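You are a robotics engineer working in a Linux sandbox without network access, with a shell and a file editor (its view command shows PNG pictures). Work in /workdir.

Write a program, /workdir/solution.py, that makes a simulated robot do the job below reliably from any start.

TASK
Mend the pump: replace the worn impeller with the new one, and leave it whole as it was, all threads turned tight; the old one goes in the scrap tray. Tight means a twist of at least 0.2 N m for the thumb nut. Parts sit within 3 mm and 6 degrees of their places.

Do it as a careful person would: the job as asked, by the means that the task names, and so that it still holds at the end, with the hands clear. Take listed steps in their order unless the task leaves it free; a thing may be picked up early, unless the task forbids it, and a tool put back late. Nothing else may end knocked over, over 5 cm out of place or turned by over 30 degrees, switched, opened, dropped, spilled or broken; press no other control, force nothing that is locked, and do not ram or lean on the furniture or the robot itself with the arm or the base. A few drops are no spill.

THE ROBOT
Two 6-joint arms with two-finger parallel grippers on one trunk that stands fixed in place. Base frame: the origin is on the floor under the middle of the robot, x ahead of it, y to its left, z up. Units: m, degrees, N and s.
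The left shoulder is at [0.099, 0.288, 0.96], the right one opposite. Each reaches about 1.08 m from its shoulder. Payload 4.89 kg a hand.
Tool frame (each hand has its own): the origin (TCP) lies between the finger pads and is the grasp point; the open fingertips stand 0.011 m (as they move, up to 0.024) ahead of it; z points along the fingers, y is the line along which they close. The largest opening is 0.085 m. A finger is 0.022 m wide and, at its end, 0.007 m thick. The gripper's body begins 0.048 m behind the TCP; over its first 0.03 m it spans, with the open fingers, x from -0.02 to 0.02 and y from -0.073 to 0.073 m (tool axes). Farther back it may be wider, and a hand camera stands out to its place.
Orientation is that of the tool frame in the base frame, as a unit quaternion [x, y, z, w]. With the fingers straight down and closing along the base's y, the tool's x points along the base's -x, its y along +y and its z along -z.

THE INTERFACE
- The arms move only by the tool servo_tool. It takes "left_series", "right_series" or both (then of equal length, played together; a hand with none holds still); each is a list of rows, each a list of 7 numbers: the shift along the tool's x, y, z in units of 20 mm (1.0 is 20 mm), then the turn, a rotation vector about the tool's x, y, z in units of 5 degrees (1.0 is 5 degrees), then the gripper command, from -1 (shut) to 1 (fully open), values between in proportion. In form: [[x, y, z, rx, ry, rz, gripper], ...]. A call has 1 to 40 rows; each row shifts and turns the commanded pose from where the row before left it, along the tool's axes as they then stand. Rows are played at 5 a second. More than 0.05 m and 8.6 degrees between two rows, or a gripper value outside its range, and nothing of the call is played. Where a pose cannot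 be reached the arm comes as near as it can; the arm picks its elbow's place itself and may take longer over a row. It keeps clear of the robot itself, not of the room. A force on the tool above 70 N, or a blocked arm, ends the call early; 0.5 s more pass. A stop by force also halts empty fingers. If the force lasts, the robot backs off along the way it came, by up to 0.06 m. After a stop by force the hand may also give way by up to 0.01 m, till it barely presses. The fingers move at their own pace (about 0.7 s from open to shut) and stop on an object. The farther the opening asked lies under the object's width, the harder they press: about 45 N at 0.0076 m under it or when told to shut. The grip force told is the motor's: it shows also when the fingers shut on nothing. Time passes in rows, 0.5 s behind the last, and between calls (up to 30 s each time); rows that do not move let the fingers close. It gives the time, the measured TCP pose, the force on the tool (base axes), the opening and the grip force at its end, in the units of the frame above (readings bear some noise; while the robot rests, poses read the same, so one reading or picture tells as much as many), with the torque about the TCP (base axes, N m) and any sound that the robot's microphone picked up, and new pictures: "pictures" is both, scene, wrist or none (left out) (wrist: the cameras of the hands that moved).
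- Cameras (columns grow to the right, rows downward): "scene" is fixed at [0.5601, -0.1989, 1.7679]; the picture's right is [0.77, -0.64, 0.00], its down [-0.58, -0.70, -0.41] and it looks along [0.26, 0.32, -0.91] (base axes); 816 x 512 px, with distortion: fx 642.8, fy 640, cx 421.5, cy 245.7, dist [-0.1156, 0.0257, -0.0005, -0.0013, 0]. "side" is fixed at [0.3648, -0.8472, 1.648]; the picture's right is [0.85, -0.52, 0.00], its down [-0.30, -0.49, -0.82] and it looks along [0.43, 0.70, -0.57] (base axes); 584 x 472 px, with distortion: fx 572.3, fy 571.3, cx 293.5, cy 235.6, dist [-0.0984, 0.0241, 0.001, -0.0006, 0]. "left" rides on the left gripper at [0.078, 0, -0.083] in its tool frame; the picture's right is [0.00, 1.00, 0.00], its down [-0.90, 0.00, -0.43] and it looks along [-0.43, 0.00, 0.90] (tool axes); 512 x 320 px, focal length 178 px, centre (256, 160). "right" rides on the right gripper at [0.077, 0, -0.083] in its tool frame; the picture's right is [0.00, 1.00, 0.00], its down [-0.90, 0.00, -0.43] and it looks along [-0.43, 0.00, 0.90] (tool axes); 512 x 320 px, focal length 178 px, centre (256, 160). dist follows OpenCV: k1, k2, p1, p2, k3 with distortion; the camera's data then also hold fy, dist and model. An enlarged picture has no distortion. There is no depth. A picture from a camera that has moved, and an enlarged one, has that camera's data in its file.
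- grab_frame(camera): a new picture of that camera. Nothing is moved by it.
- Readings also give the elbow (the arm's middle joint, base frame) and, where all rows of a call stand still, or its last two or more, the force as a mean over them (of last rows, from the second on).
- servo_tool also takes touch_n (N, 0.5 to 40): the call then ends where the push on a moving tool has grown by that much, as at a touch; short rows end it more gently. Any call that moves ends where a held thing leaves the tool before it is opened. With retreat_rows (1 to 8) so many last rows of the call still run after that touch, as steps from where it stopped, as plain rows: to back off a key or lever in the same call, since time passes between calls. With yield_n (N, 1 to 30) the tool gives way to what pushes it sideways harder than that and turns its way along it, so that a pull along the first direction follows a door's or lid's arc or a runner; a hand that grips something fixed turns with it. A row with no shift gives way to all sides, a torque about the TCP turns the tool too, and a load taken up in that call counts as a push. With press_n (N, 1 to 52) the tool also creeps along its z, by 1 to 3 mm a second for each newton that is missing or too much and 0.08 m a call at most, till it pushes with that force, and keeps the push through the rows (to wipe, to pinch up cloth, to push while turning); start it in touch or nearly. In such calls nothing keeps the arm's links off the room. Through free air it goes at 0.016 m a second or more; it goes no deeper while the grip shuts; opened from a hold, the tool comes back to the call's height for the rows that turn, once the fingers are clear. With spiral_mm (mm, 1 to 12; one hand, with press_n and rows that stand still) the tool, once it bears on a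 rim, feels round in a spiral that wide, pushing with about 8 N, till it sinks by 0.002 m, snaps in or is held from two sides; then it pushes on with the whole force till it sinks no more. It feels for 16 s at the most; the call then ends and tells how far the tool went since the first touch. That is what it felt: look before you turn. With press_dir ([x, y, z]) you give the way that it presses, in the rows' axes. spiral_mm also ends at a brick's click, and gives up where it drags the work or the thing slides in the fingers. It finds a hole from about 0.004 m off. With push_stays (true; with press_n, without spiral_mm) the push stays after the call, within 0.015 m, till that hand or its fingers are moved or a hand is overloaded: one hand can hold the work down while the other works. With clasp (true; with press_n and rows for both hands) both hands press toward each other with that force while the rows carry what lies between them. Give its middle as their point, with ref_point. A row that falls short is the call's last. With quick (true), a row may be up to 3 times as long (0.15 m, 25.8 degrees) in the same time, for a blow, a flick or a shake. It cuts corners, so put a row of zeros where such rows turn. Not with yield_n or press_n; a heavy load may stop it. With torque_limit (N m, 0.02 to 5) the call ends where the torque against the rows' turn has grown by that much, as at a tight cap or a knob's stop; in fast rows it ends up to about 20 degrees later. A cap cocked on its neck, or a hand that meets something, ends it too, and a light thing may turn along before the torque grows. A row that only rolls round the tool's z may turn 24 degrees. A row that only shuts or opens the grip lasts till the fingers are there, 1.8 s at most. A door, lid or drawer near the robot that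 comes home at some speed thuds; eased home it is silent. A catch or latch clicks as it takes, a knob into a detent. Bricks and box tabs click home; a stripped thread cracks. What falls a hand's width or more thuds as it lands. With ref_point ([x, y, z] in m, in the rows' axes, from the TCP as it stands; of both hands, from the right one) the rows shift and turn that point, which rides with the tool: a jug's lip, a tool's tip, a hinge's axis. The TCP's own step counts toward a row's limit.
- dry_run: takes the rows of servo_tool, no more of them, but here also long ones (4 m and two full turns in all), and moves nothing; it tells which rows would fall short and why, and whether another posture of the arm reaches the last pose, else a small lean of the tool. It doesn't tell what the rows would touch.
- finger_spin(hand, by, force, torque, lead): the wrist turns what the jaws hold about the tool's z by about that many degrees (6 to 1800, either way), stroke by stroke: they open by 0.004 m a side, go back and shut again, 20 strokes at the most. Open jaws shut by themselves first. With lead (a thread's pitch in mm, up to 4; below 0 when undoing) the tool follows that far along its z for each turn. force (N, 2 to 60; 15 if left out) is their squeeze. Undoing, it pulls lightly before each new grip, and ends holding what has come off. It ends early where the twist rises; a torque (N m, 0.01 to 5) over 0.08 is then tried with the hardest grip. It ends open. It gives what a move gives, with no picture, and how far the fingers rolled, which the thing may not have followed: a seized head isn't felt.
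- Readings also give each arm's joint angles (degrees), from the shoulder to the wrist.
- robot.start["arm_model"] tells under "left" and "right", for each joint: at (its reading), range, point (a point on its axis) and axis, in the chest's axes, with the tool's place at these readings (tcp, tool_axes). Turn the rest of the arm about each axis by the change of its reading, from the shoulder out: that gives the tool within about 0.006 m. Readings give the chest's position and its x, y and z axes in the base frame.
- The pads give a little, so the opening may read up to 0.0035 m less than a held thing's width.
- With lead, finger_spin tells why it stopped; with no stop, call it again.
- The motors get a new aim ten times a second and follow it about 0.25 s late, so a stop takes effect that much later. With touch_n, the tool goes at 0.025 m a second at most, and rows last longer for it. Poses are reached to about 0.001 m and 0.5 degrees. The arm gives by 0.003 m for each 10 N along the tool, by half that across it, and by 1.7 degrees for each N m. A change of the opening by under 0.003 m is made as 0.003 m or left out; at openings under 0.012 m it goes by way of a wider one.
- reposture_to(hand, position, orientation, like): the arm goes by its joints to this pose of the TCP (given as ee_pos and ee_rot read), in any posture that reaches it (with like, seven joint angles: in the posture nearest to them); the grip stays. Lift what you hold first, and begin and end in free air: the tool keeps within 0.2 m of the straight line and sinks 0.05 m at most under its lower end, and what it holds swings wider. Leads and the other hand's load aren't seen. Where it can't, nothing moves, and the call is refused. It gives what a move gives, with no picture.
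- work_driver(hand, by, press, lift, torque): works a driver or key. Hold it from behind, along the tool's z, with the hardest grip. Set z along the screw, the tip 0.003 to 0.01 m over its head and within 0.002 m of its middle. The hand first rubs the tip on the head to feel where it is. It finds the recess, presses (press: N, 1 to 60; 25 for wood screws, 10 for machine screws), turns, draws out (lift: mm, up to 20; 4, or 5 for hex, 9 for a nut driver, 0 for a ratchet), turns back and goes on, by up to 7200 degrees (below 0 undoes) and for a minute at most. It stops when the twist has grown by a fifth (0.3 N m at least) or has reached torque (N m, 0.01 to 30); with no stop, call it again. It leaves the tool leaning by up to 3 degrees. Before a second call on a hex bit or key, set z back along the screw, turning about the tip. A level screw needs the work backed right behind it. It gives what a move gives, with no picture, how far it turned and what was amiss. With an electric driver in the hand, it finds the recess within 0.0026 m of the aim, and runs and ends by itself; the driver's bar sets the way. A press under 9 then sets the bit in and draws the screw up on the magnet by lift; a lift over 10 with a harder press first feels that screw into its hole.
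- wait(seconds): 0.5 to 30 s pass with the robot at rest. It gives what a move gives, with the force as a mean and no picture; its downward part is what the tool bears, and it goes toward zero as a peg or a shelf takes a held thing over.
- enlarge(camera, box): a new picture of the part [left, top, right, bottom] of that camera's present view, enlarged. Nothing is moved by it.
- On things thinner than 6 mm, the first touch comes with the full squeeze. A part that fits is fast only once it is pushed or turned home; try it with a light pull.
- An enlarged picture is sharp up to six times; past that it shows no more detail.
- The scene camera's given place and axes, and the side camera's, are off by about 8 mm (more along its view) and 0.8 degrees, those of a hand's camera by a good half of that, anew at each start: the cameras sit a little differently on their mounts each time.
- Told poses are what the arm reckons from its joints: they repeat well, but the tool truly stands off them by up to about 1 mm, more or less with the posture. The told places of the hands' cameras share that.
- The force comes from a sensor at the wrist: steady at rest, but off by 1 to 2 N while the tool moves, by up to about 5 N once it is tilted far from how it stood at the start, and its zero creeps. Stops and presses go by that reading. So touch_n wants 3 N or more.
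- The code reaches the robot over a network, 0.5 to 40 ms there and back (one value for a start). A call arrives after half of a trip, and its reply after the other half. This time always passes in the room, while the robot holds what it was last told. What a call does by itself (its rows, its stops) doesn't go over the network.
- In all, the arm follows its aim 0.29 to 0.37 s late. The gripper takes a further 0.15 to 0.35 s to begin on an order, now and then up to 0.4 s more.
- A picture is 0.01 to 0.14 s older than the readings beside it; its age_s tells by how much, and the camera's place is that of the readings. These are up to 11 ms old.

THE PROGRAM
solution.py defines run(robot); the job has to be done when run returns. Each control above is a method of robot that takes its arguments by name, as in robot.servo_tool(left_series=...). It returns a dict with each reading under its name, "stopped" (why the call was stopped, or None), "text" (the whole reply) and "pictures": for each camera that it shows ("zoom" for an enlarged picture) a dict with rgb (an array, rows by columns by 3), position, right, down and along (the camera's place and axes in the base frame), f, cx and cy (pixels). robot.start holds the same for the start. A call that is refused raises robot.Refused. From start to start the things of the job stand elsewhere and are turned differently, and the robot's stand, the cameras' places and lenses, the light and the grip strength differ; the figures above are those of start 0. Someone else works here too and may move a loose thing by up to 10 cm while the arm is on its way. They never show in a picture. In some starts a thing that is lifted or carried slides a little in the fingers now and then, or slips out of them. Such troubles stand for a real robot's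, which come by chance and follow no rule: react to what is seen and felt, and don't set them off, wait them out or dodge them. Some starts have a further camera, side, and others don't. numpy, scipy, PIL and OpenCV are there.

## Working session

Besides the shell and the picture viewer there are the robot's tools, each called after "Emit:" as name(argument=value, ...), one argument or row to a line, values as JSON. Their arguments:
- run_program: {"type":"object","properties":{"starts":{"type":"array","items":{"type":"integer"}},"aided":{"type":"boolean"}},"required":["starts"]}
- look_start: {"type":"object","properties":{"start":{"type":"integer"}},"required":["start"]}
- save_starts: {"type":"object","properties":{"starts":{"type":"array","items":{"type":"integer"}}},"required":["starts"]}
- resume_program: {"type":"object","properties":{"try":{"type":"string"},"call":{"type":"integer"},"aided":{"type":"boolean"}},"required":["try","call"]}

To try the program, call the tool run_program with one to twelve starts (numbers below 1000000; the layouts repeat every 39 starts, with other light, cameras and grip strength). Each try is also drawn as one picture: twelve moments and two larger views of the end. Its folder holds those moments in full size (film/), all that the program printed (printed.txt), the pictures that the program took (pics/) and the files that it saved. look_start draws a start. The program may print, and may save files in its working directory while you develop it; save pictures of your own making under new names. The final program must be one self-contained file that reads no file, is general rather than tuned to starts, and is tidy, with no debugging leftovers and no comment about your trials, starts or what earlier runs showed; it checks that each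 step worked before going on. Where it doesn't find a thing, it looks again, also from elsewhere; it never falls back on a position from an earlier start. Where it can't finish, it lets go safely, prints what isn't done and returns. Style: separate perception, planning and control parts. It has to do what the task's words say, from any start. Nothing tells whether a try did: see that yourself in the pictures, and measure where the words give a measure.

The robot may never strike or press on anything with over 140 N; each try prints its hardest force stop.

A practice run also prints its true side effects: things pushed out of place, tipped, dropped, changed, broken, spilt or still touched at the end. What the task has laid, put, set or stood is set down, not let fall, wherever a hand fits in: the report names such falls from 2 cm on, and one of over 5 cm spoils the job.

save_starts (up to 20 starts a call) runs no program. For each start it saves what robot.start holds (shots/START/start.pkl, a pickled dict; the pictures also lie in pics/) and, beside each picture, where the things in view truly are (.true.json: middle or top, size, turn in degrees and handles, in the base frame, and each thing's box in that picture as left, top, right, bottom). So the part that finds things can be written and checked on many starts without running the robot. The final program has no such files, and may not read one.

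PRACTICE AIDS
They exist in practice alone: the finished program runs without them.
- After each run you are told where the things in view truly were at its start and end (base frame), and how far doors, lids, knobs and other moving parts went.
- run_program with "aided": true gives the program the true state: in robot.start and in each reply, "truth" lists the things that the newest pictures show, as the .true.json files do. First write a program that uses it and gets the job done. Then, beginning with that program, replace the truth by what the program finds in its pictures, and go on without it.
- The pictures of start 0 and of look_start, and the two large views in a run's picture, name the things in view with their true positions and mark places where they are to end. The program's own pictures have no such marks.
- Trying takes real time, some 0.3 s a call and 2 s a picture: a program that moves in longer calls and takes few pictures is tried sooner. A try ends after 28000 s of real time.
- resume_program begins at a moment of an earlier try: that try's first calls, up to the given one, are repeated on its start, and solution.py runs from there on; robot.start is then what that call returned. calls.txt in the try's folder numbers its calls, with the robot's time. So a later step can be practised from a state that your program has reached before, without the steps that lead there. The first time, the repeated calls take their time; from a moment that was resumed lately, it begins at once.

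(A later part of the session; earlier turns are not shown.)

```bash
cd /workdir; awk '/Done: put the worn/{f=1} f' runs/010_start0/printed.txt | grep -v "regrip_nut>settle" | sed -e 's/STOP stopped in/STOP/' -e 's/(left hand): the//' -e 's/; the commanded pose is now the measured one//' | cut -c1-200 | sed -n 1,175p
```

```text
Done: put the worn impeller in the scrap tray.
  #310 t536 r 17r  p[ 478.7 -518.  1041.8] yaw-31.8 lean0.3 j7 0 gap34.6 F[0.  0.6 0. ] Tz0.000 fit_part>insert>take>approach>travel>rest>travel>move
  #311 t539 l 13r  p[678.1 170.  825.9] yaw14.0 lean0.2 j7 24 gap34.6 F[ 0.3 -0.5  0.4] Tz0.010 fit_part>insert>take>approach>travel>move
  #312 enlarge {'camera': 'left', 'box': [193, 108, 309, 180]} fit_part>insert>take>approach>sight>view
    find NEW_IMPELLER guess [678.4 170.4 724.8   0.    0.   14. ] -> [679.4 170.9 724.9   0.   -0.   14.2] share 0.86 (0.2s)
  #313 t541 l 4r  p[679.6 171.3 785.3] yaw14.0 lean0.1 j7 24 gap34.6 F[ 0.1 -0.7  0.6] Tz0.060 fit_part>insert>take>reach_down>settle>move
  #314 t542 l 5r {'touch_n': 5.0} p[679.1 170.7 766.4] yaw14.0 lean0.1 j7 24 gap34.6 F[ 0.3 -0.2  0.5] Tz0.040 fit_part>insert>take>reach_down>feel
  #315 t544 l 1r  p[679.1 170.8 766.3] yaw14.0 lean0.4 j7 24 gap17.9 F[ 0.1 -0.5  0.7] Tz0.020 fit_part>insert>take>shut_on>set_fingers
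  #316 t544 l 1r  p[679.1 170.8 766.3] yaw14.0 lean0.4 j7 24 gap17.9 F[ 0.3 -0.1  0.7] Tz0.030 fit_part>insert>take>shut_on
  #317 t546 l 5r {'touch_n': 15} p[679.4 170.8 789.9] yaw14.0 lean0.4 j7 24 gap17.9 F[-0.2 -0.5  0.2] Tz0.020 fit_part>insert>take>lift>feel
  #318 t548 l 4r  p[679.1 170.7 851.3] yaw14.0 lean0.4 j7 24 gap17.9 F[ 0.3 -0.5  0.2] Tz0.010 fit_part>insert>bring_over>travel>move
  #319 t550 l 7r  p[835.5 159.9 850. ] yaw-0.0 lean0.0 j7 9 gap17.9 F[-0.1 -0.1  0.7] Tz0.010 fit_part>insert>bring_over>travel>move
  #320 enlarge {'camera': 'left', 'box': [181, 127, 318, 213]} fit_part>insert>check_hold>view_of_load>view
      truth new impeller [0.836, 0.16, 0.823] yaw 90.0 tilt 0 foot [0.809, 0.837]
    held NEW_IMPELLER at [-0.1  0.  41.4] change [ 0.   0.1 -1.5  0.  -1.3  0.2] share 0.79 (2.8s)
  #321 t554 l 2r  p[835.6 160.  841.8] yaw0.0 lean1.1 j7 9 gap17.9 F[ 0.2 -0.6  0.6] Tz0.030 fit_part>insert>settle>move
  #322 t554 l 2r  p[836.4 159.3 841.7] yaw0.0 lean1.1 j7 9 gap17.9 F[ 0.  -0.4  0.6] Tz0.020 fit_part>insert>settle>move
  #323 t556 l 2r  p[836.5 159.1 841.8] yaw0.0 lean0.7 j7 9 gap17.9 F[ 0.1 -0.5  0.9] Tz0.030 fit_part>insert>settle>move
  #324 t557 l 2r  p[835.9 160.2 841.3] yaw0.5 lean1.4 j7 10 gap17.9 F[ 0.4 -0.1  0.5] Tz0.060 fit_part>insert>settle>move
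  #325 t560 l 15r {'touch_n': 5.0} p[835.6 159.9 818.5] yaw0.0 lean1.1 j7 9 gap17.9 F[-1.1 -0.1  1.4] Tz0.040 fit_part>insert>feel STOP row 14  force on the tool changed by as much as was asked; the c
  #326 t561 l 1r  p[837.3 160.2 818.4] yaw0.0 lean1.1 j7 9 gap34.6 F[-0.1 -0.1  0.8] Tz0.030 fit_part>insert>release>set_fingers
  #327 t562 l 3r  p[836.8 160.2 848.3] yaw0.0 lean1.1 j7 9 gap34.6 F[-0.2 -0.4  0.1] Tz0.020 fit_part>check_seated>back_off>move
  #328 t564 l 3r  p[834.8 159.5 878.3] yaw-9.2 lean0.1 j7 0 gap34.6 F[ 0.6 -0.2  0.6] Tz0.000 fit_part>check_seated>travel>move
  #329 enlarge {'camera': 'left', 'box': [200, 112, 303, 176]} fit_part>check_seated>view
      truth new impeller [0.835, 0.16, 0.791] yaw 90.0 tilt 0 foot [0.777, 0.805]
    seated NEW_IMPELLER [ 0.9 -0.1 -0.6 -0.3 -0.1 -0. ] share 0.88
Done: fit the new impeller.
  #330 t565 l 1r  p[834.9 159.6 878.4] yaw-9.2 lean0.1 j7 0 gap46.4 F[-0.2 -0.3  0.2] Tz0.010 fit_part>insert>take>approach>set_fingers
  #331 t568 l 10r  p[725.4 460.4 855.5] yaw15.3 lean0.3 j7 0 gap46.4 F[ 0.4 -0.7  0.8] Tz0.010 fit_part>insert>take>approach>travel>move
  #332 t569 l 2r  p[725.6 460.5 820.1] yaw15.3 lean0.3 j7 0 gap46.4 F[ 0.2 -0.8  0.9] Tz0.010 fit_part>insert>take>approach>travel>move
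  #333 enlarge {'camera': 'left', 'box': [174, 97, 329, 194]} fit_part>insert>take>approach>sight>view
    find PLATE guess [725.5 460.4 724.8   0.    0.   30.3] -> [726.3 460.2 724.9  -0.   -0.   30.3] share 0.63 (0.1s)
  #334 t570 l 4r  p[726.8 460.6 780.8] yaw15.3 lean0.3 j7 0 gap46.4 F[0.2 0.1 0.7] Tz0.040 fit_part>insert>take>reach_down>settle>move
  #335 t571 l 2r  p[726.4 459.8 782. ] yaw15.3 lean0.3 j7 0 gap46.4 F[0.3 0.  0.9] Tz0.020 fit_part>insert>take>reach_down>settle>move
  #336 t572 l 2r  p[726.6 459.9 781.4] yaw15.3 lean0.5 j7 0 gap46.4 F[ 0.  -0.7  0.9] Tz0.010 fit_part>insert>take>reach_down>settle>move
  #337 t574 l 2r  p[725.7 461.  781.2] yaw15.3 lean0.3 j7 0 gap46.4 F[-0.1 -0.2  0.6] Tz0.010 fit_part>insert>take>reach_down>settle>move
  #338 t575 l 6r {'touch_n': 5.0} p[726.5 460.4 760.3] yaw15.3 lean0.3 j7 0 gap46.4 F[-0.1 -0.7  1.1] Tz0.030 fit_part>insert>take>reach_down>feel
  #339 t577 l 1r  p[726.5 460.2 760.7] yaw15.3 lean0.3 j7 0 gap30.7 F[ 0.6 -0.4  1.3] Tz0.040 fit_part>insert>take>shut_on>set_fingers
  #340 t578 l 1r  p[726.5 460.2 760.7] yaw15.3 lean0.3 j7 0 gap30.7 F[ 0.3 -0.3  1.7] Tz0.030 fit_part>insert>take>shut_on
  #341 t580 l 5r {'touch_n': 15} p[726.  460.2 784.3] yaw15.3 lean0.3 j7 0 gap30.7 F[ 0.3 -0.7  0.2] Tz0.010 fit_part>insert>take>lift>feel
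  #342 t581 l 4r  p[726.5 460.3 868.9] yaw15.3 lean0.3 j7 0 gap30.7 F[ 0.5 -0.5  0.2] Tz0.030 fit_part>insert>bring_over>travel>move
  #343 t584 l 12r  p[835.8 158.9 869. ] yaw-14.8 lean0.4 j7 -6 gap30.7 F[-0.2 -0.7 -0.2] Tz0.030 fit_part>insert>bring_over>travel>move
  #344 t585 l 2r  p[835.2 160.4 845. ] yaw-15.2 lean0.3 j7 -6 gap30.7 F[ 0.1 -0.5  0.5] Tz0.030 fit_part>insert>bring_over>travel>move
  #345 enlarge {'camera': 'left', 'box': [157, 115, 341, 230]} fit_part>insert>check_hold>view_of_load>view
      truth inlet plate [0.834, 0.161, 0.822] yaw -90.0 tilt 0 foot [0.809, 0.834]
    held PLATE at [ 0.4  0.  35.8] change [ 0.7  0.  -1.1  0.   0.3 -0. ] share 0.74 (3.0s)
  #346 t590 l 2r  p[836.6 159.1 836.8] yaw-14.7 lean0.7 j7 -6 gap30.7 F[ 0.4 -0.5  0.4] Tz0.040 fit_part>insert>settle>move
  #347 t590 l 2r  p[835.3 159.  836.8] yaw-15.3 lean0.8 j7 -6 gap30.7 F[-0.4 -0.7  0.5] Tz0.030 fit_part>insert>settle>move
  #348 t592 l 2r  p[836.3 159.9 836.2] yaw-14.8 lean0.3 j7 -6 gap30.7 F[ 0.  -0.6  0.2] Tz0.030 fit_part>insert>settle>move
  #349 t593 l 2r  p[835.7 159.2 836.1] yaw-14.8 lean0.9 j7 -6 gap30.7 F[ 0.5 -0.1  0.4] Tz0.020 fit_part>insert>settle>move
  #350 t595 l 10r {'touch_n': 5.0} p[835.7 159.  822.5] yaw-14.8 lean0.7 j7 -6 gap30.7 F[ 0.  -0.4  1.4] Tz0.040 fit_part>insert>feel STOP row 10  force on the tool changed by as much as was asked; th
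  #351 t597 l 1r  p[835.7 159.  822.5] yaw-14.8 lean0.7 j7 -6 gap46.7 F[ 0.1 -0.1  0.6] Tz0.040 fit_part>insert>release>set_fingers
  #352 t598 l 3r  p[835.5 159.2 852.5] yaw-14.8 lean0.7 j7 -6 gap46.7 F[ 0.1 -0.1  0.6] Tz0.020 fit_part>check_seated>back_off>move
  #353 t599 l 2r  p[836.2 159.5 882.3] yaw-9.2 lean0.3 j7 0 gap46.7 F[ 0.1 -0.3  0.3] Tz0.030 fit_part>check_seated>travel>move
  #354 enlarge {'camera': 'left', 'box': [180, 101, 321, 188]} fit_part>check_seated>view
      truth inlet plate [0.835, 0.159, 0.799] yaw -90.0 tilt 0 foot [0.787, 0.812]
    seated PLATE [-0.5 -0.6  1.   0.1  0.3 -0. ] share 0.84
Done: fit the inlet plate.
  #355 t600 l 1r  p[836.1 159.6 882.2] yaw-9.2 lean0.3 j7 0 gap57.6 F[ 0.1 -0.3 -0.2] Tz0.040 fit_part>insert>take>approach>set_fingers
  #356 t602 l 7r  p[825.9 379.6 853.1] yaw-0.2 lean0.1 j7 -7 gap57.6 F[ 0.  -0.4  0.4] Tz0.020 fit_part>insert>take>approach>travel>move
  #357 t604 l 2r  p[824.9 379.9 835.6] yaw0.3 lean0.1 j7 -7 gap57.6 F[ 0.1 -0.8  0.7] Tz0.050 fit_part>insert>take>approach>travel>move
  #358 enlarge {'camera': 'left', 'box': [170, 88, 333, 190]} fit_part>insert>take>approach>sight>view
    find COVER guess [825.2 380.  724.8   0.    0.    0. ] -> [ 825.5  379.4  724.9   -0.    -0.  -179.8] share 0.81 (1.4s)
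  #359 t606 l 2r  p[825.7 379.  835.9] yaw0.3 lean0.1 j7 -7 gap57.6 F[ 0.  -0.5  0.5] Tz0.020 fit_part>insert>take>approach>travel>move
  #360 enlarge {'camera': 'left', 'box': [155, 94, 348, 214]} fit_part>insert>take>approach>sight>view
    find COVER guess [ 825.5  379.4  724.9   -0.    -0.  -179.8] -> [825.6 379.7 725.    0.    0.    0.1] share 0.88 (1.4s)
  #361 t608 l 2r  p[826.4 380.  835.8] yaw-0.2 lean0.1 j7 -7 gap57.6 F[-0.1 -0.1 -0.2] Tz0.030 fit_part>insert>take>approach>travel>move
  #362 enlarge {'camera': 'left', 'box': [169, 87, 333, 189]} fit_part>insert>take>approach>sight>view
    find COVER guess [825.6 379.7 725.    0.    0.    0.1] -> [825.4 379.8 725.1  -0.    0.    0.2] share 0.84 (1.4s)
  #363 t611 l 4r  p[824.5 379.8 805.5] yaw0.3 lean0.4 j7 -7 gap57.6 F[-0.2 -0.2  0.9] Tz0.030 fit_part>insert>take>reach_down>settle>move
  #364 t612 l 2r  p[826.3 380.  805.6] yaw0.3 lean0.1 j7 -7 gap57.6 F[ 0.  -0.2  1.1] Tz0.020 fit_part>insert>take>reach_down>settle>move
  #365 t614 l 2r  p[824.7 379.8 805.9] yaw-0.2 lean0.4 j7 -7 gap57.6 F[ 0.2 -0.3  0.8] Tz0.020 fit_part>insert>take>reach_down>settle>move
  #366 t614 l 2r  p[825.7 379.4 805.6] yaw0.3 lean0.1 j7 -7 gap57.6 F[ 0.1 -0.5  0.4] Tz0.020 fit_part>insert>take>reach_down>settle>move
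  #367 t617 l 8r {'touch_n': 5.0} p[825.8 379.1 775.8] yaw0.3 lean0.2 j7 -7 gap57.6 F[ 0.1 -0.2  1.1] Tz0.030 fit_part>insert>take>reach_down>feel
  #368 t619 l 1r  p[825.8 379.2 776. ] yaw-0.0 lean0.1 j7 -7 gap41.9 F[ 0.3 -0.7  1. ] Tz0.010 fit_part>insert>take>shut_on>set_fingers
  #369 t620 l 1r  p[825.8 379.2 776. ] yaw-0.0 lean0.1 j7 -7 gap41.9 F[-0.5 -0.5  1.4] Tz0.010 fit_part>insert>take>shut_on
  #370 t621 l 5r {'touch_n': 15} p[825.5 379.3 799.8] yaw-0.0 lean0.1 j7 -7 gap41.9 F[ 0.  -0.1 -0.2] Tz0.020 fit_part>insert>take>lift>feel
  #371 t623 l 4r  p[825.3 379.9 884.1] yaw-0.0 lean0.2 j7 -7 gap41.9 F[-0.2 -0.3  0.1] Tz0.020 fit_part>insert>bring_over>travel>move
  #372 t625 l 9r  p[835.8 159.7 884.5] yaw-0.0 lean0.3 j7 9 gap41.9 F[ 0.3 -0.2  0.1] Tz0.000 fit_part>insert>bring_over>travel>move
  #373 t626 l 2r  p[835.9 159.6 879.1] yaw-0.0 lean0.3 j7 9 gap41.9 F[ 0.1 -0.7  0.2] Tz0.040 fit_part>insert>bring_over>travel>move
  #374 enlarge {'camera': 'left', 'box': [146, 104, 353, 234]} fit_part>insert>check_hold>view_of_load>view
      truth pump cover [0.829, 0.16, 0.853] yaw -90.0 tilt 0 foot [0.828, 0.878]
    held COVER at [ 0.3  0.  50.9] change [ 0.4  0.1 -0.5 -0.   0.2 -0. ] share 0.73 (3.5s)
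  #375 t631 l 2r  p[835.9 159.8 870.4] yaw-0.5 lean0.3 j7 9 gap41.9 F[-0.2 -0.4  0.6] Tz0.050 fit_part>insert>settle>move
  #376 t632 l 2r  p[836.7 159.1 869.7] yaw0.1 lean0.3 j7 9 gap41.9 F[ 0.6 -0.2 -0.1] Tz0.030 fit_part>insert>settle>move
  #377 t633 l 2r  p[835.8 159.8 870.4] yaw0.1 lean0.3 j7 9 gap41.9 F[ 0.4 -0.6 -0.2] Tz0.020 fit_part>insert>settle>move
  #378 t634 l 2r  p[835.7 159.9 870.3] yaw-0.5 lean0.3 j7 9 gap41.9 F[ 0.4 -0.7  0.1] Tz0.020 fit_part>insert>settle>move
  #379 t637 l 15r {'touch_n': 5.0} p[835.9 159.6 846.9] yaw-0.0 lean0.3 j7 9 gap41.9 F[0.5 0.  1.3] Tz0.010 fit_part>insert>feel STOP row 15  force on the tool changed by as much as was asked; the com
  #380 t639 l 1r  p[835.9 159.6 846.9] yaw-0.0 lean0.3 j7 9 gap58.2 F[ 0.2 -0.1  0.5] Tz0.020 fit_part>insert>release>set_fingers
  #381 t640 l 3r  p[835.7 159.6 876.5] yaw0.0 lean0.4 j7 9 gap58.2 F[-0.1 -0.2  0.5] Tz0.020 fit_part>check_seated>back_off>move
  #382 t641 l 2r  p[835.6 159.4 883.7] yaw-0.0 lean0.3 j7 9 gap58.2 F[ 0.2 -0.1  0.2] Tz0.000 fit_part>check_seated>travel>move
  #383 t643 l 3r  p[835.6 159.4 906.6] yaw-9.4 lean0.2 j7 -0 gap58.2 F[ 0.  -0.3  0.2] Tz0.020 fit_part>check_seated>travel>move
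  #384 enlarge {'camera': 'left', 'box': [178, 92, 328, 185]} fit_part>check_seated>view
    seated COVER [ 0.1 -0.1  0.7 -0.   0.1  0.1] share 0.69
Done: fit the cover.
  #385 t644 l 1r  p[835.5 159.4 906.6] yaw-9.3 lean0.3 j7 -0 gap42.2 F[-0.2 -0.2  0.2] Tz0.020 screw_on>insert>take>approach>set_fingers
  #386 t646 l 6r  p[695.1 280.3 886.4] yaw-0.3 lean0.2 j7 0 gap42.2 F[0.1 0.  0.8] Tz0.010 screw_on>insert>take>approach>travel>move
  #387 t647 l 3r  p[695.9 280.1 813.8] yaw-0.3 lean0.2 j7 0 gap42.2 F[-0.1 -0.8  0.9] Tz0.020 screw_on>insert>take>approach>travel>move
  #388 enlarge {'camera': 'left', 'box': [205, 124, 295, 181]} screw_on>insert>take>approach>sight>view
    find NUT guess [695.8 280.  724.8   0.    0.   -0.2] -> [696.2 279.6 724.8   0.    0.   -0.2] share 0.85 (0.0s)
  #389 t648 l 4r  p[696.7 279.6 774.6] yaw0.1 lean0.1 j7 1 gap42.2 F[ 0.1 -0.2  1. ] Tz0.030 screw_on>insert>take>reach_down>settle>move
  #390 t650 l 2r  p[696.7 279.6 774.7] yaw-0.5 lean0.1 j7 0 gap42.2 F[0.1 0.4 0.5] Tz0.030 screw_on>insert>take>reach_down>settle>move
  #391 t651 l 6r {'touch_n': 5.0} p[695.5 279.7 754.2] yaw0.1 lean0.5 j7 0 gap42.2 F[ 0.6 -0.4  0.9] Tz0.040 screw_on>insert>take>reach_down>feel
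  #392 t654 l 1r  p[695.4 279.6 754.2] yaw0.1 lean0.5 j7 0 gap0.0 F[ 0.7 -0.1  0.6] Tz0.030 screw_on>insert>take>shut_on>set_fingers
  #393 t654 l 1r  p[695.4 279.6 754.2] yaw0.1 lean0.5 j7 0 gap0.0 F[ 0.6 -0.4  0.9] Tz0.040 screw_on>insert>take>shut_on
  #394 t656 l 1r  p[695.4 279.6 754.2] yaw0.1 lean0.5 j7 0 gap42.2 F[ 0.2 -0.5  0.9] Tz0.050 screw_on>insert>take>shut_on>set_fingers
Setback: the fingers did not get hold of the first nut.
  #395 t657 l 1r  p[695.4 279.6 754.2] yaw0.1 lean0.5 j7 0 gap51.2 F[ 0.6 -0.2  0.5] Tz0.040 recover>set_fingers
  #396 t658 l 3r  p[695.1 279.6 784.7] yaw0.1 lean0.5 j7 0 gap51.2 F[ 0.1 -0.3  0.3] Tz0.010 recover>back_off>move
  #397 t660 l 1r  p[695.2 279.5 784.6] yaw0.1 lean0.5 j7 0 gap42.2 F[ 0.2 -0.1  0.2] Tz0.010 screw_on>insert>take>approach>set_fingers
  #398 t660 l 2r  p[696.4 279.3 813.5] yaw-0.5 lean0.3 j7 0 gap42.2 F[0.  0.2 0.2] Tz0.010 screw_on>insert>take>approach>travel>move
  #399 enlarge {'camera': 'left', 'box': [205, 124, 296, 181]} screw_on>insert>take>approach>sight>view
      truth thumb nut [0.631, 0.219, 0.733] yaw -31.0 tilt 0 foot [0.725, 0.742]
    find NUT guess [696.2 279.6 724.8   0.    0.   -0.2] -> None share 0.00 (0.0s)
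    find NUT guess [696.2 279.6 724.8   0.    0.   -0.2] -> None share 0.00 (0.0s)
The first nut is not where it was.
  #400 grab_frame {'camera': 'left'} screw_on>insert>take>approach>view
    find NUT guess [696.2 279.6 724.8   0.    0.   -0.2] -> [631.6 220.5 727.5  -0.    0.   -0.2] share 0.59 (0.2s)
  #401 t662 l 4r  p[631.2 220.6 816.7] yaw-0.5 lean0.4 j7 6 gap42.2 F[0.5 0.  0.6] Tz0.020 screw_on>insert>take>approach>travel>move
  #402 enlarge {'camera': 'left', 'box': [205, 124, 295, 181]} screw_on>insert>take>approach>sight>view
    find NUT guess [631.6 220.5 727.5   0.    0.   -0.2] -> [631.3 219.  725.9   0.    0.   -0.2] share 0.91 (0.1s)
  #403 t664 l 4r  p[631.  218.8 775.5] yaw0.1 lean0.5 j7 6 gap42.2 F[0.2 0.1 0.9] Tz0.030 screw_on>insert>take>reach_down>settle>move
  #404 t665 l 2r  p[631.2 218.9 775.7] yaw-0.3 lean0.3 j7 6 gap42.2 F[ 0.4 -0.4  0.6] Tz0.020 screw_on>insert>take>reach_down>settle>move
  #405 t667 l 6r {'touch_n': 5.0} p[631.2 218.8 755.8] yaw-0.3 lean0.3 j7 6 gap42.2 F[0.2 0.  1.3] Tz0.040 screw_on>insert>take>reach_down>feel
  #406 t669 l 1r  p[631.2 218.9 755.8] yaw0.0 lean0.3 j7 6 gap25.9 F[-0.2 -0.6  1.2] Tz0.020 screw_on>insert>take>shut_on>set_fingers
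  #407 t670 l 1r  p[631.3 218.9 755.8] yaw0.0 lean0.3 j7 6 gap25.9 F[-0.1 -0.5  0.9] Tz0.020 screw_on>insert>take>shut_on
  #408 t671 l 5r {'touch_n': 15} p[631.7 218.9 779.8] yaw0.0 lean0.3 j7 6 gap25.9 F[0.3 0.2 0.1] Tz0.000 screw_on>insert>take>lift>feel
  #409 t673 l 4r  p[631.4 219.  863.6] yaw0.0 lean0.3 j7 6 gap25.9 F[-0.1 -0.6  0. ] Tz0.000 screw_on>insert>bring_over>travel>move
  #410 t675 l 8r  p[834.7 219.  864.8] yaw0.0 lean0.3 j7 5 gap25.9 F[0.3 0.1 0.1] Tz0.030 screw_on>insert>bring_over>travel>move
  #411 t676 l 2r  p[835.3 219.9 857.3] yaw0.5 lean0.3 j7 5 gap25.9 F[0.3 0.  0.6] Tz0.020 screw_on>insert>bring_over>travel>move
  #412 enlarge {'camera': 'left', 'box': [196, 153, 301, 219]} screw_on>insert>check_hold>view_of_load>view
      truth thumb nut [0.836, 0.22, 0.835] yaw -31.0 tilt 0 foot [0.826, 0.843]
    held NUT at [-0.1  0.  29.9] change [-0.1  0.2  1.   0.   0.9 -0. ] share 0.96 (2.1s)
  #413 t679 l 2r  p[835.3 219.7 850.2] yaw0.5 lean0.5 j7 5 gap25.9 F[ 0.5 -0.3  0.5] Tz0.030 screw_on>insert>settle>move
  #414 t680 l 2r  p[835.1 219.7 850.1] yaw-0.0 lean1.0 j7 5 gap25.9 F[0.3 0.  0. ] Tz0.020 screw_on>insert>settle>move
  #415 t681 l 2r  p[834.7 219.2 850.3] yaw0.6 lean0.8 j7 5 gap25.9 F[ 0.6 -0.1  0.6] Tz0.000 screw_on>insert>settle>move
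  #416 t682 l 2r  p[834.7 219.1 850.1] yaw0.0 lean0.7 j7 5 gap25.9 F[0.2 0.  0.1] Tz0.010 screw_on>insert>settle>move
  #417 t684 l 8r {'touch_n': 5.0} p[834.3 219.8 838.2] yaw0.1 lean0.7 j7 5 gap25.9 F[ 0.2 -0.8  0.3] Tz0.030 screw_on>insert>feel STOP row 8  force on the tool changed by as much as was asked; the com
  #418 t686 l 1r  p[835.2 219.3 838.2] yaw0.6 lean0.7 j7 5 gap35.2 F[ 0.3 -0.1  0.9] Tz0.030 screw_on>insert>release>set_fingers
  #419 t688 l 7r  p[835.4 219.5 837. ] yaw163.2 lean0.7 j7 168 gap35.2 F[0.1 0.1 0.8] Tz0.000 screw_on>regrip_nut
  #424 t693 l 1r  p[835.8 219.6 837.3] yaw163.1 lean0.4 j7 168 gap26.9 F[0.7 0.8 0.3] Tz0.030 screw_on>regrip_nut>shut_on>set_fingers
  #425 t694 l 1r  p[835.8 219.5 837.3] yaw163.1 lean0.4 j7 168 gap26.9 F[0.6 1.2 0.7] Tz0.020 screw_on>regrip_nut>shut_on
  #426 t698 l 15r {'torque_limit': 0.15} p[836.  220.  836.3] yaw-172.8 lean0.3 j7 -168 gap26.9 F[-0.1  0.7  4.8] Tz0.060 screw_on>tighten_stroke
  #427 t699 l 1r  p[836.  220.  836.3] yaw-172.9 lean0.2 j7 -168 gap35.5 F[ 0.1 -0.2  0.5] Tz0.030 screw_on>regrip_nut>set_fingers
  #428 t703 l 15r  p[835.4 219.4 835.1] yaw163.2 lean0.2 j7 168 gap35.5 F[ 0.6 -1.   0.6] Tz0.020 screw_on>regrip_nut
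  #433 t708 l 1r  p[835.3 219.8 836.2] yaw163.4 lean0.4 j7 168 gap26.9 F[-0.5  0.2  0.6] Tz0.030 screw_on>regrip_nut>shut_on>set_fingers
  #434 t709 l 1r  p[835.3 219.8 836.2] yaw163.4 lean0.4 j7 168 gap26.9 F[-0.2  0.7  0.9] Tz0.040 screw_on>regrip_nut>shut_on
  #435 t713 l 15r {'torque_limit': 0.15} p[835.6 219.6 835.1] yaw-172.8 lean0.1 j7 -168 gap26.9 F[-1.4  2.6  4.9] Tz0.020 screw_on>tighten_stroke
  #436 t714 l 1r  p[835.6 219.7 835. ] yaw-173.0 lean0.1 j7 -168 gap35.5 F[ 0.3 -0.4  0.5] Tz0.000 screw_on>regrip_nut>set_fingers
  #437 t718 l 15r  p[836.  219.3 833.4] yaw163.4 lean0.2 j7 168 gap35.5 F[0.3 0.1 0.7] Tz0.020 screw_on>regrip_nut
  #439 t721 l 1r  p[835.1 219.8 834.4] yaw163.2 lean0.2 j7 168 gap26.2 F[ 0.4 -0.9  0.3] Tz0.030 screw_on>regrip_nut>shut_on>set_fingers
  #440 t722 l 1r  p[835.1 219.8 834.4] yaw163.2 lean0.2 j7 168 gap26.2 F[ 0.2 -1.3  0.5] Tz0.050 screw_on>regrip_nut>shut_on
  #441 t725 l 15r {'torque_limit': 0.15} p[835.3 219.7 833.4] yaw-172.9 lean0.3 j7 -168 gap26.2 F[0.1 0.  3.2] Tz0.050 screw_on>tighten_stroke
  #442 t726 l 1r  p[834.9 219.8 832.5] yaw-173.0 lean0.3 j7 -168 gap35.2 F[ 0.2 -0.3  0.9] Tz0.030 screw_on>regrip_nut>set_fingers
  #443 t730 l 15r  p[834.6 220.  833.5] yaw163.4 lean0.1 j7 168 gap35.2 F[ 0.  -0.3  0.7] Tz0.020 screw_on>regrip_nut
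  #448 t736 l 1r  p[835.1 219.9 833.4] yaw163.3 lean0.3 j7 168 gap26.2 F[-0.1 -3.2  0.9] Tz-0.010 screw_on>regrip_nut>shut_on>set_fingers
  #449 t736 l 1r  p[835.1 219.9 833.4] yaw163.3 lean0.2 j7 168 gap26.2 F[-0.2 -3.   0.9] Tz-0.010 screw_on>regrip_nut>shut_on
  #450 t740 l 15r {'torque_limit': 0.15} p[835.1 219.8 832.5] yaw-172.9 lean0.2 j7 -168 gap26.2 F[ 0.2 -0.3  3.4] Tz0.030 screw_on>tighten_stroke
  #451 t741 l 1r  p[835.2 219.8 831.4] yaw-172.9 lean0.2 j7 -168 gap35.2 F[-0.1 -0.5  0.9] Tz0.020 screw_on>regrip_nut>set_fingers
  #452 t745 l 15r  p[835.8 220.6 832.3] yaw163.3 lean0.0 j7 168 gap35.2 F[-0.1 -0.3  0.2] Tz0.030 screw_on>regrip_nut
  #457 t751 l 1r  p[835.9 219.6 833.4] yaw162.8 lean0.1 j7 168 gap26.9 F[0.9 1.2 1. ] Tz0.010 screw_on>regrip_nut>shut_on>set_fingers
  #458 t751 l 1r  p[835.9 219.6 833.4] yaw162.8 lean0.1 j7 168 gap26.9 F[1.2 1.7 1.3] Tz0.020 screw_on>regrip_nut>shut_on
  #459 t755 l 15r {'torque_limit': 0.15} p[836.1 219.7 832.5] yaw-172.9 lean0.3 j7 -168 gap26.9 F[2.5 2.7 4.8] Tz0.030 screw_on>tighten_stroke
  #460 t757 l 1r  p[836.  219.7 832.4] yaw-173.0 lean0.3 j7 -168 gap35.5 F[0.4 0.1 0.9] Tz0.020 screw_on>regrip_nut>set_fingers
  #461 t760 l 15r  p[835.1 219.2 830.4] yaw163.2 lean0.3 j7 168 gap35.5 F[ 0.2 -0.1  0.6] Tz0.010 screw_on>regrip_nut
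  #466 t766 l 1r  p[835.2 219.8 832.1] yaw163.0 lean0.3 j7 168 gap26.9 F[ 0.1 -1.6  0.8] Tz0.020 screw_on>regrip_nut>shut_on>set_fingers
  #467 t767 l 1r  p[835.2 219.8 832.1] yaw163.0 lean0.3 j7 168 gap26.9 F[-0.1 -1.5  0.3] Tz0.000 screw_on>regrip_nut>shut_on
  #468 t770 l 15r {'torque_limit': 0.15} p[834.9 219.8 831.3] yaw-173.3 lean0.1 j7 -168 gap26.9 F[ 0.  -0.1  5.1] Tz0.040 screw_on>tighten_stroke
  #469 t772 l 1r  p[834.9 219.8 831.3] yaw-173.5 lean0.1 j7 -169 gap35.5 F[0.2 0.3 0.4] Tz0.010 screw_on>regrip_nut>set_fingers
  #470 t776 l 15r  p[835.2 220.1 829.2] yaw163.6 lean0.1 j7 168 gap35.5 F[-0.3  0.   0.7] Tz0.010 screw_on>regrip_nut
  #475 t781 l 1r  p[835.7 219.7 831.5] yaw163.1 lean0.0 j7 168 gap26.9 F[0.3 0.6 0.8] Tz0.030 screw_on>regrip_nut>shut_on>set_fingers
  #476 t782 l 1r  p[835.7 219.7 831.5] yaw163.1 lean0.0 j7 168 gap26.9 F[0.7 0.3 0.6] Tz0.030 screw_on>regrip_nut>shut_on
  #477 t786 l 15r {'torque_limit': 0.15} p[835.5 220.  830.5] yaw-169.6 lean0.2 j7 -165 gap26.9 F[1.2 0.2 0.8] Tz-0.120 screw_on>tighten_stroke STOP row 15  torque grew by the amount asked
  #478 t787 l 1r  p[835.5 220.  830.5] yaw-168.9 lean0.2 j7 -164 gap35.5 F[ 0.3 -0.2  0.6] Tz0.030 screw_on>set_fingers
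  #479 t788 l 3r  p[835.6 220.  860.4] yaw-168.9 lean0.2 j7 -164 gap35.5 F[ 0.5 -0.3  0. ] Tz-0.010 screw_on>check_seated>back_off>move
```

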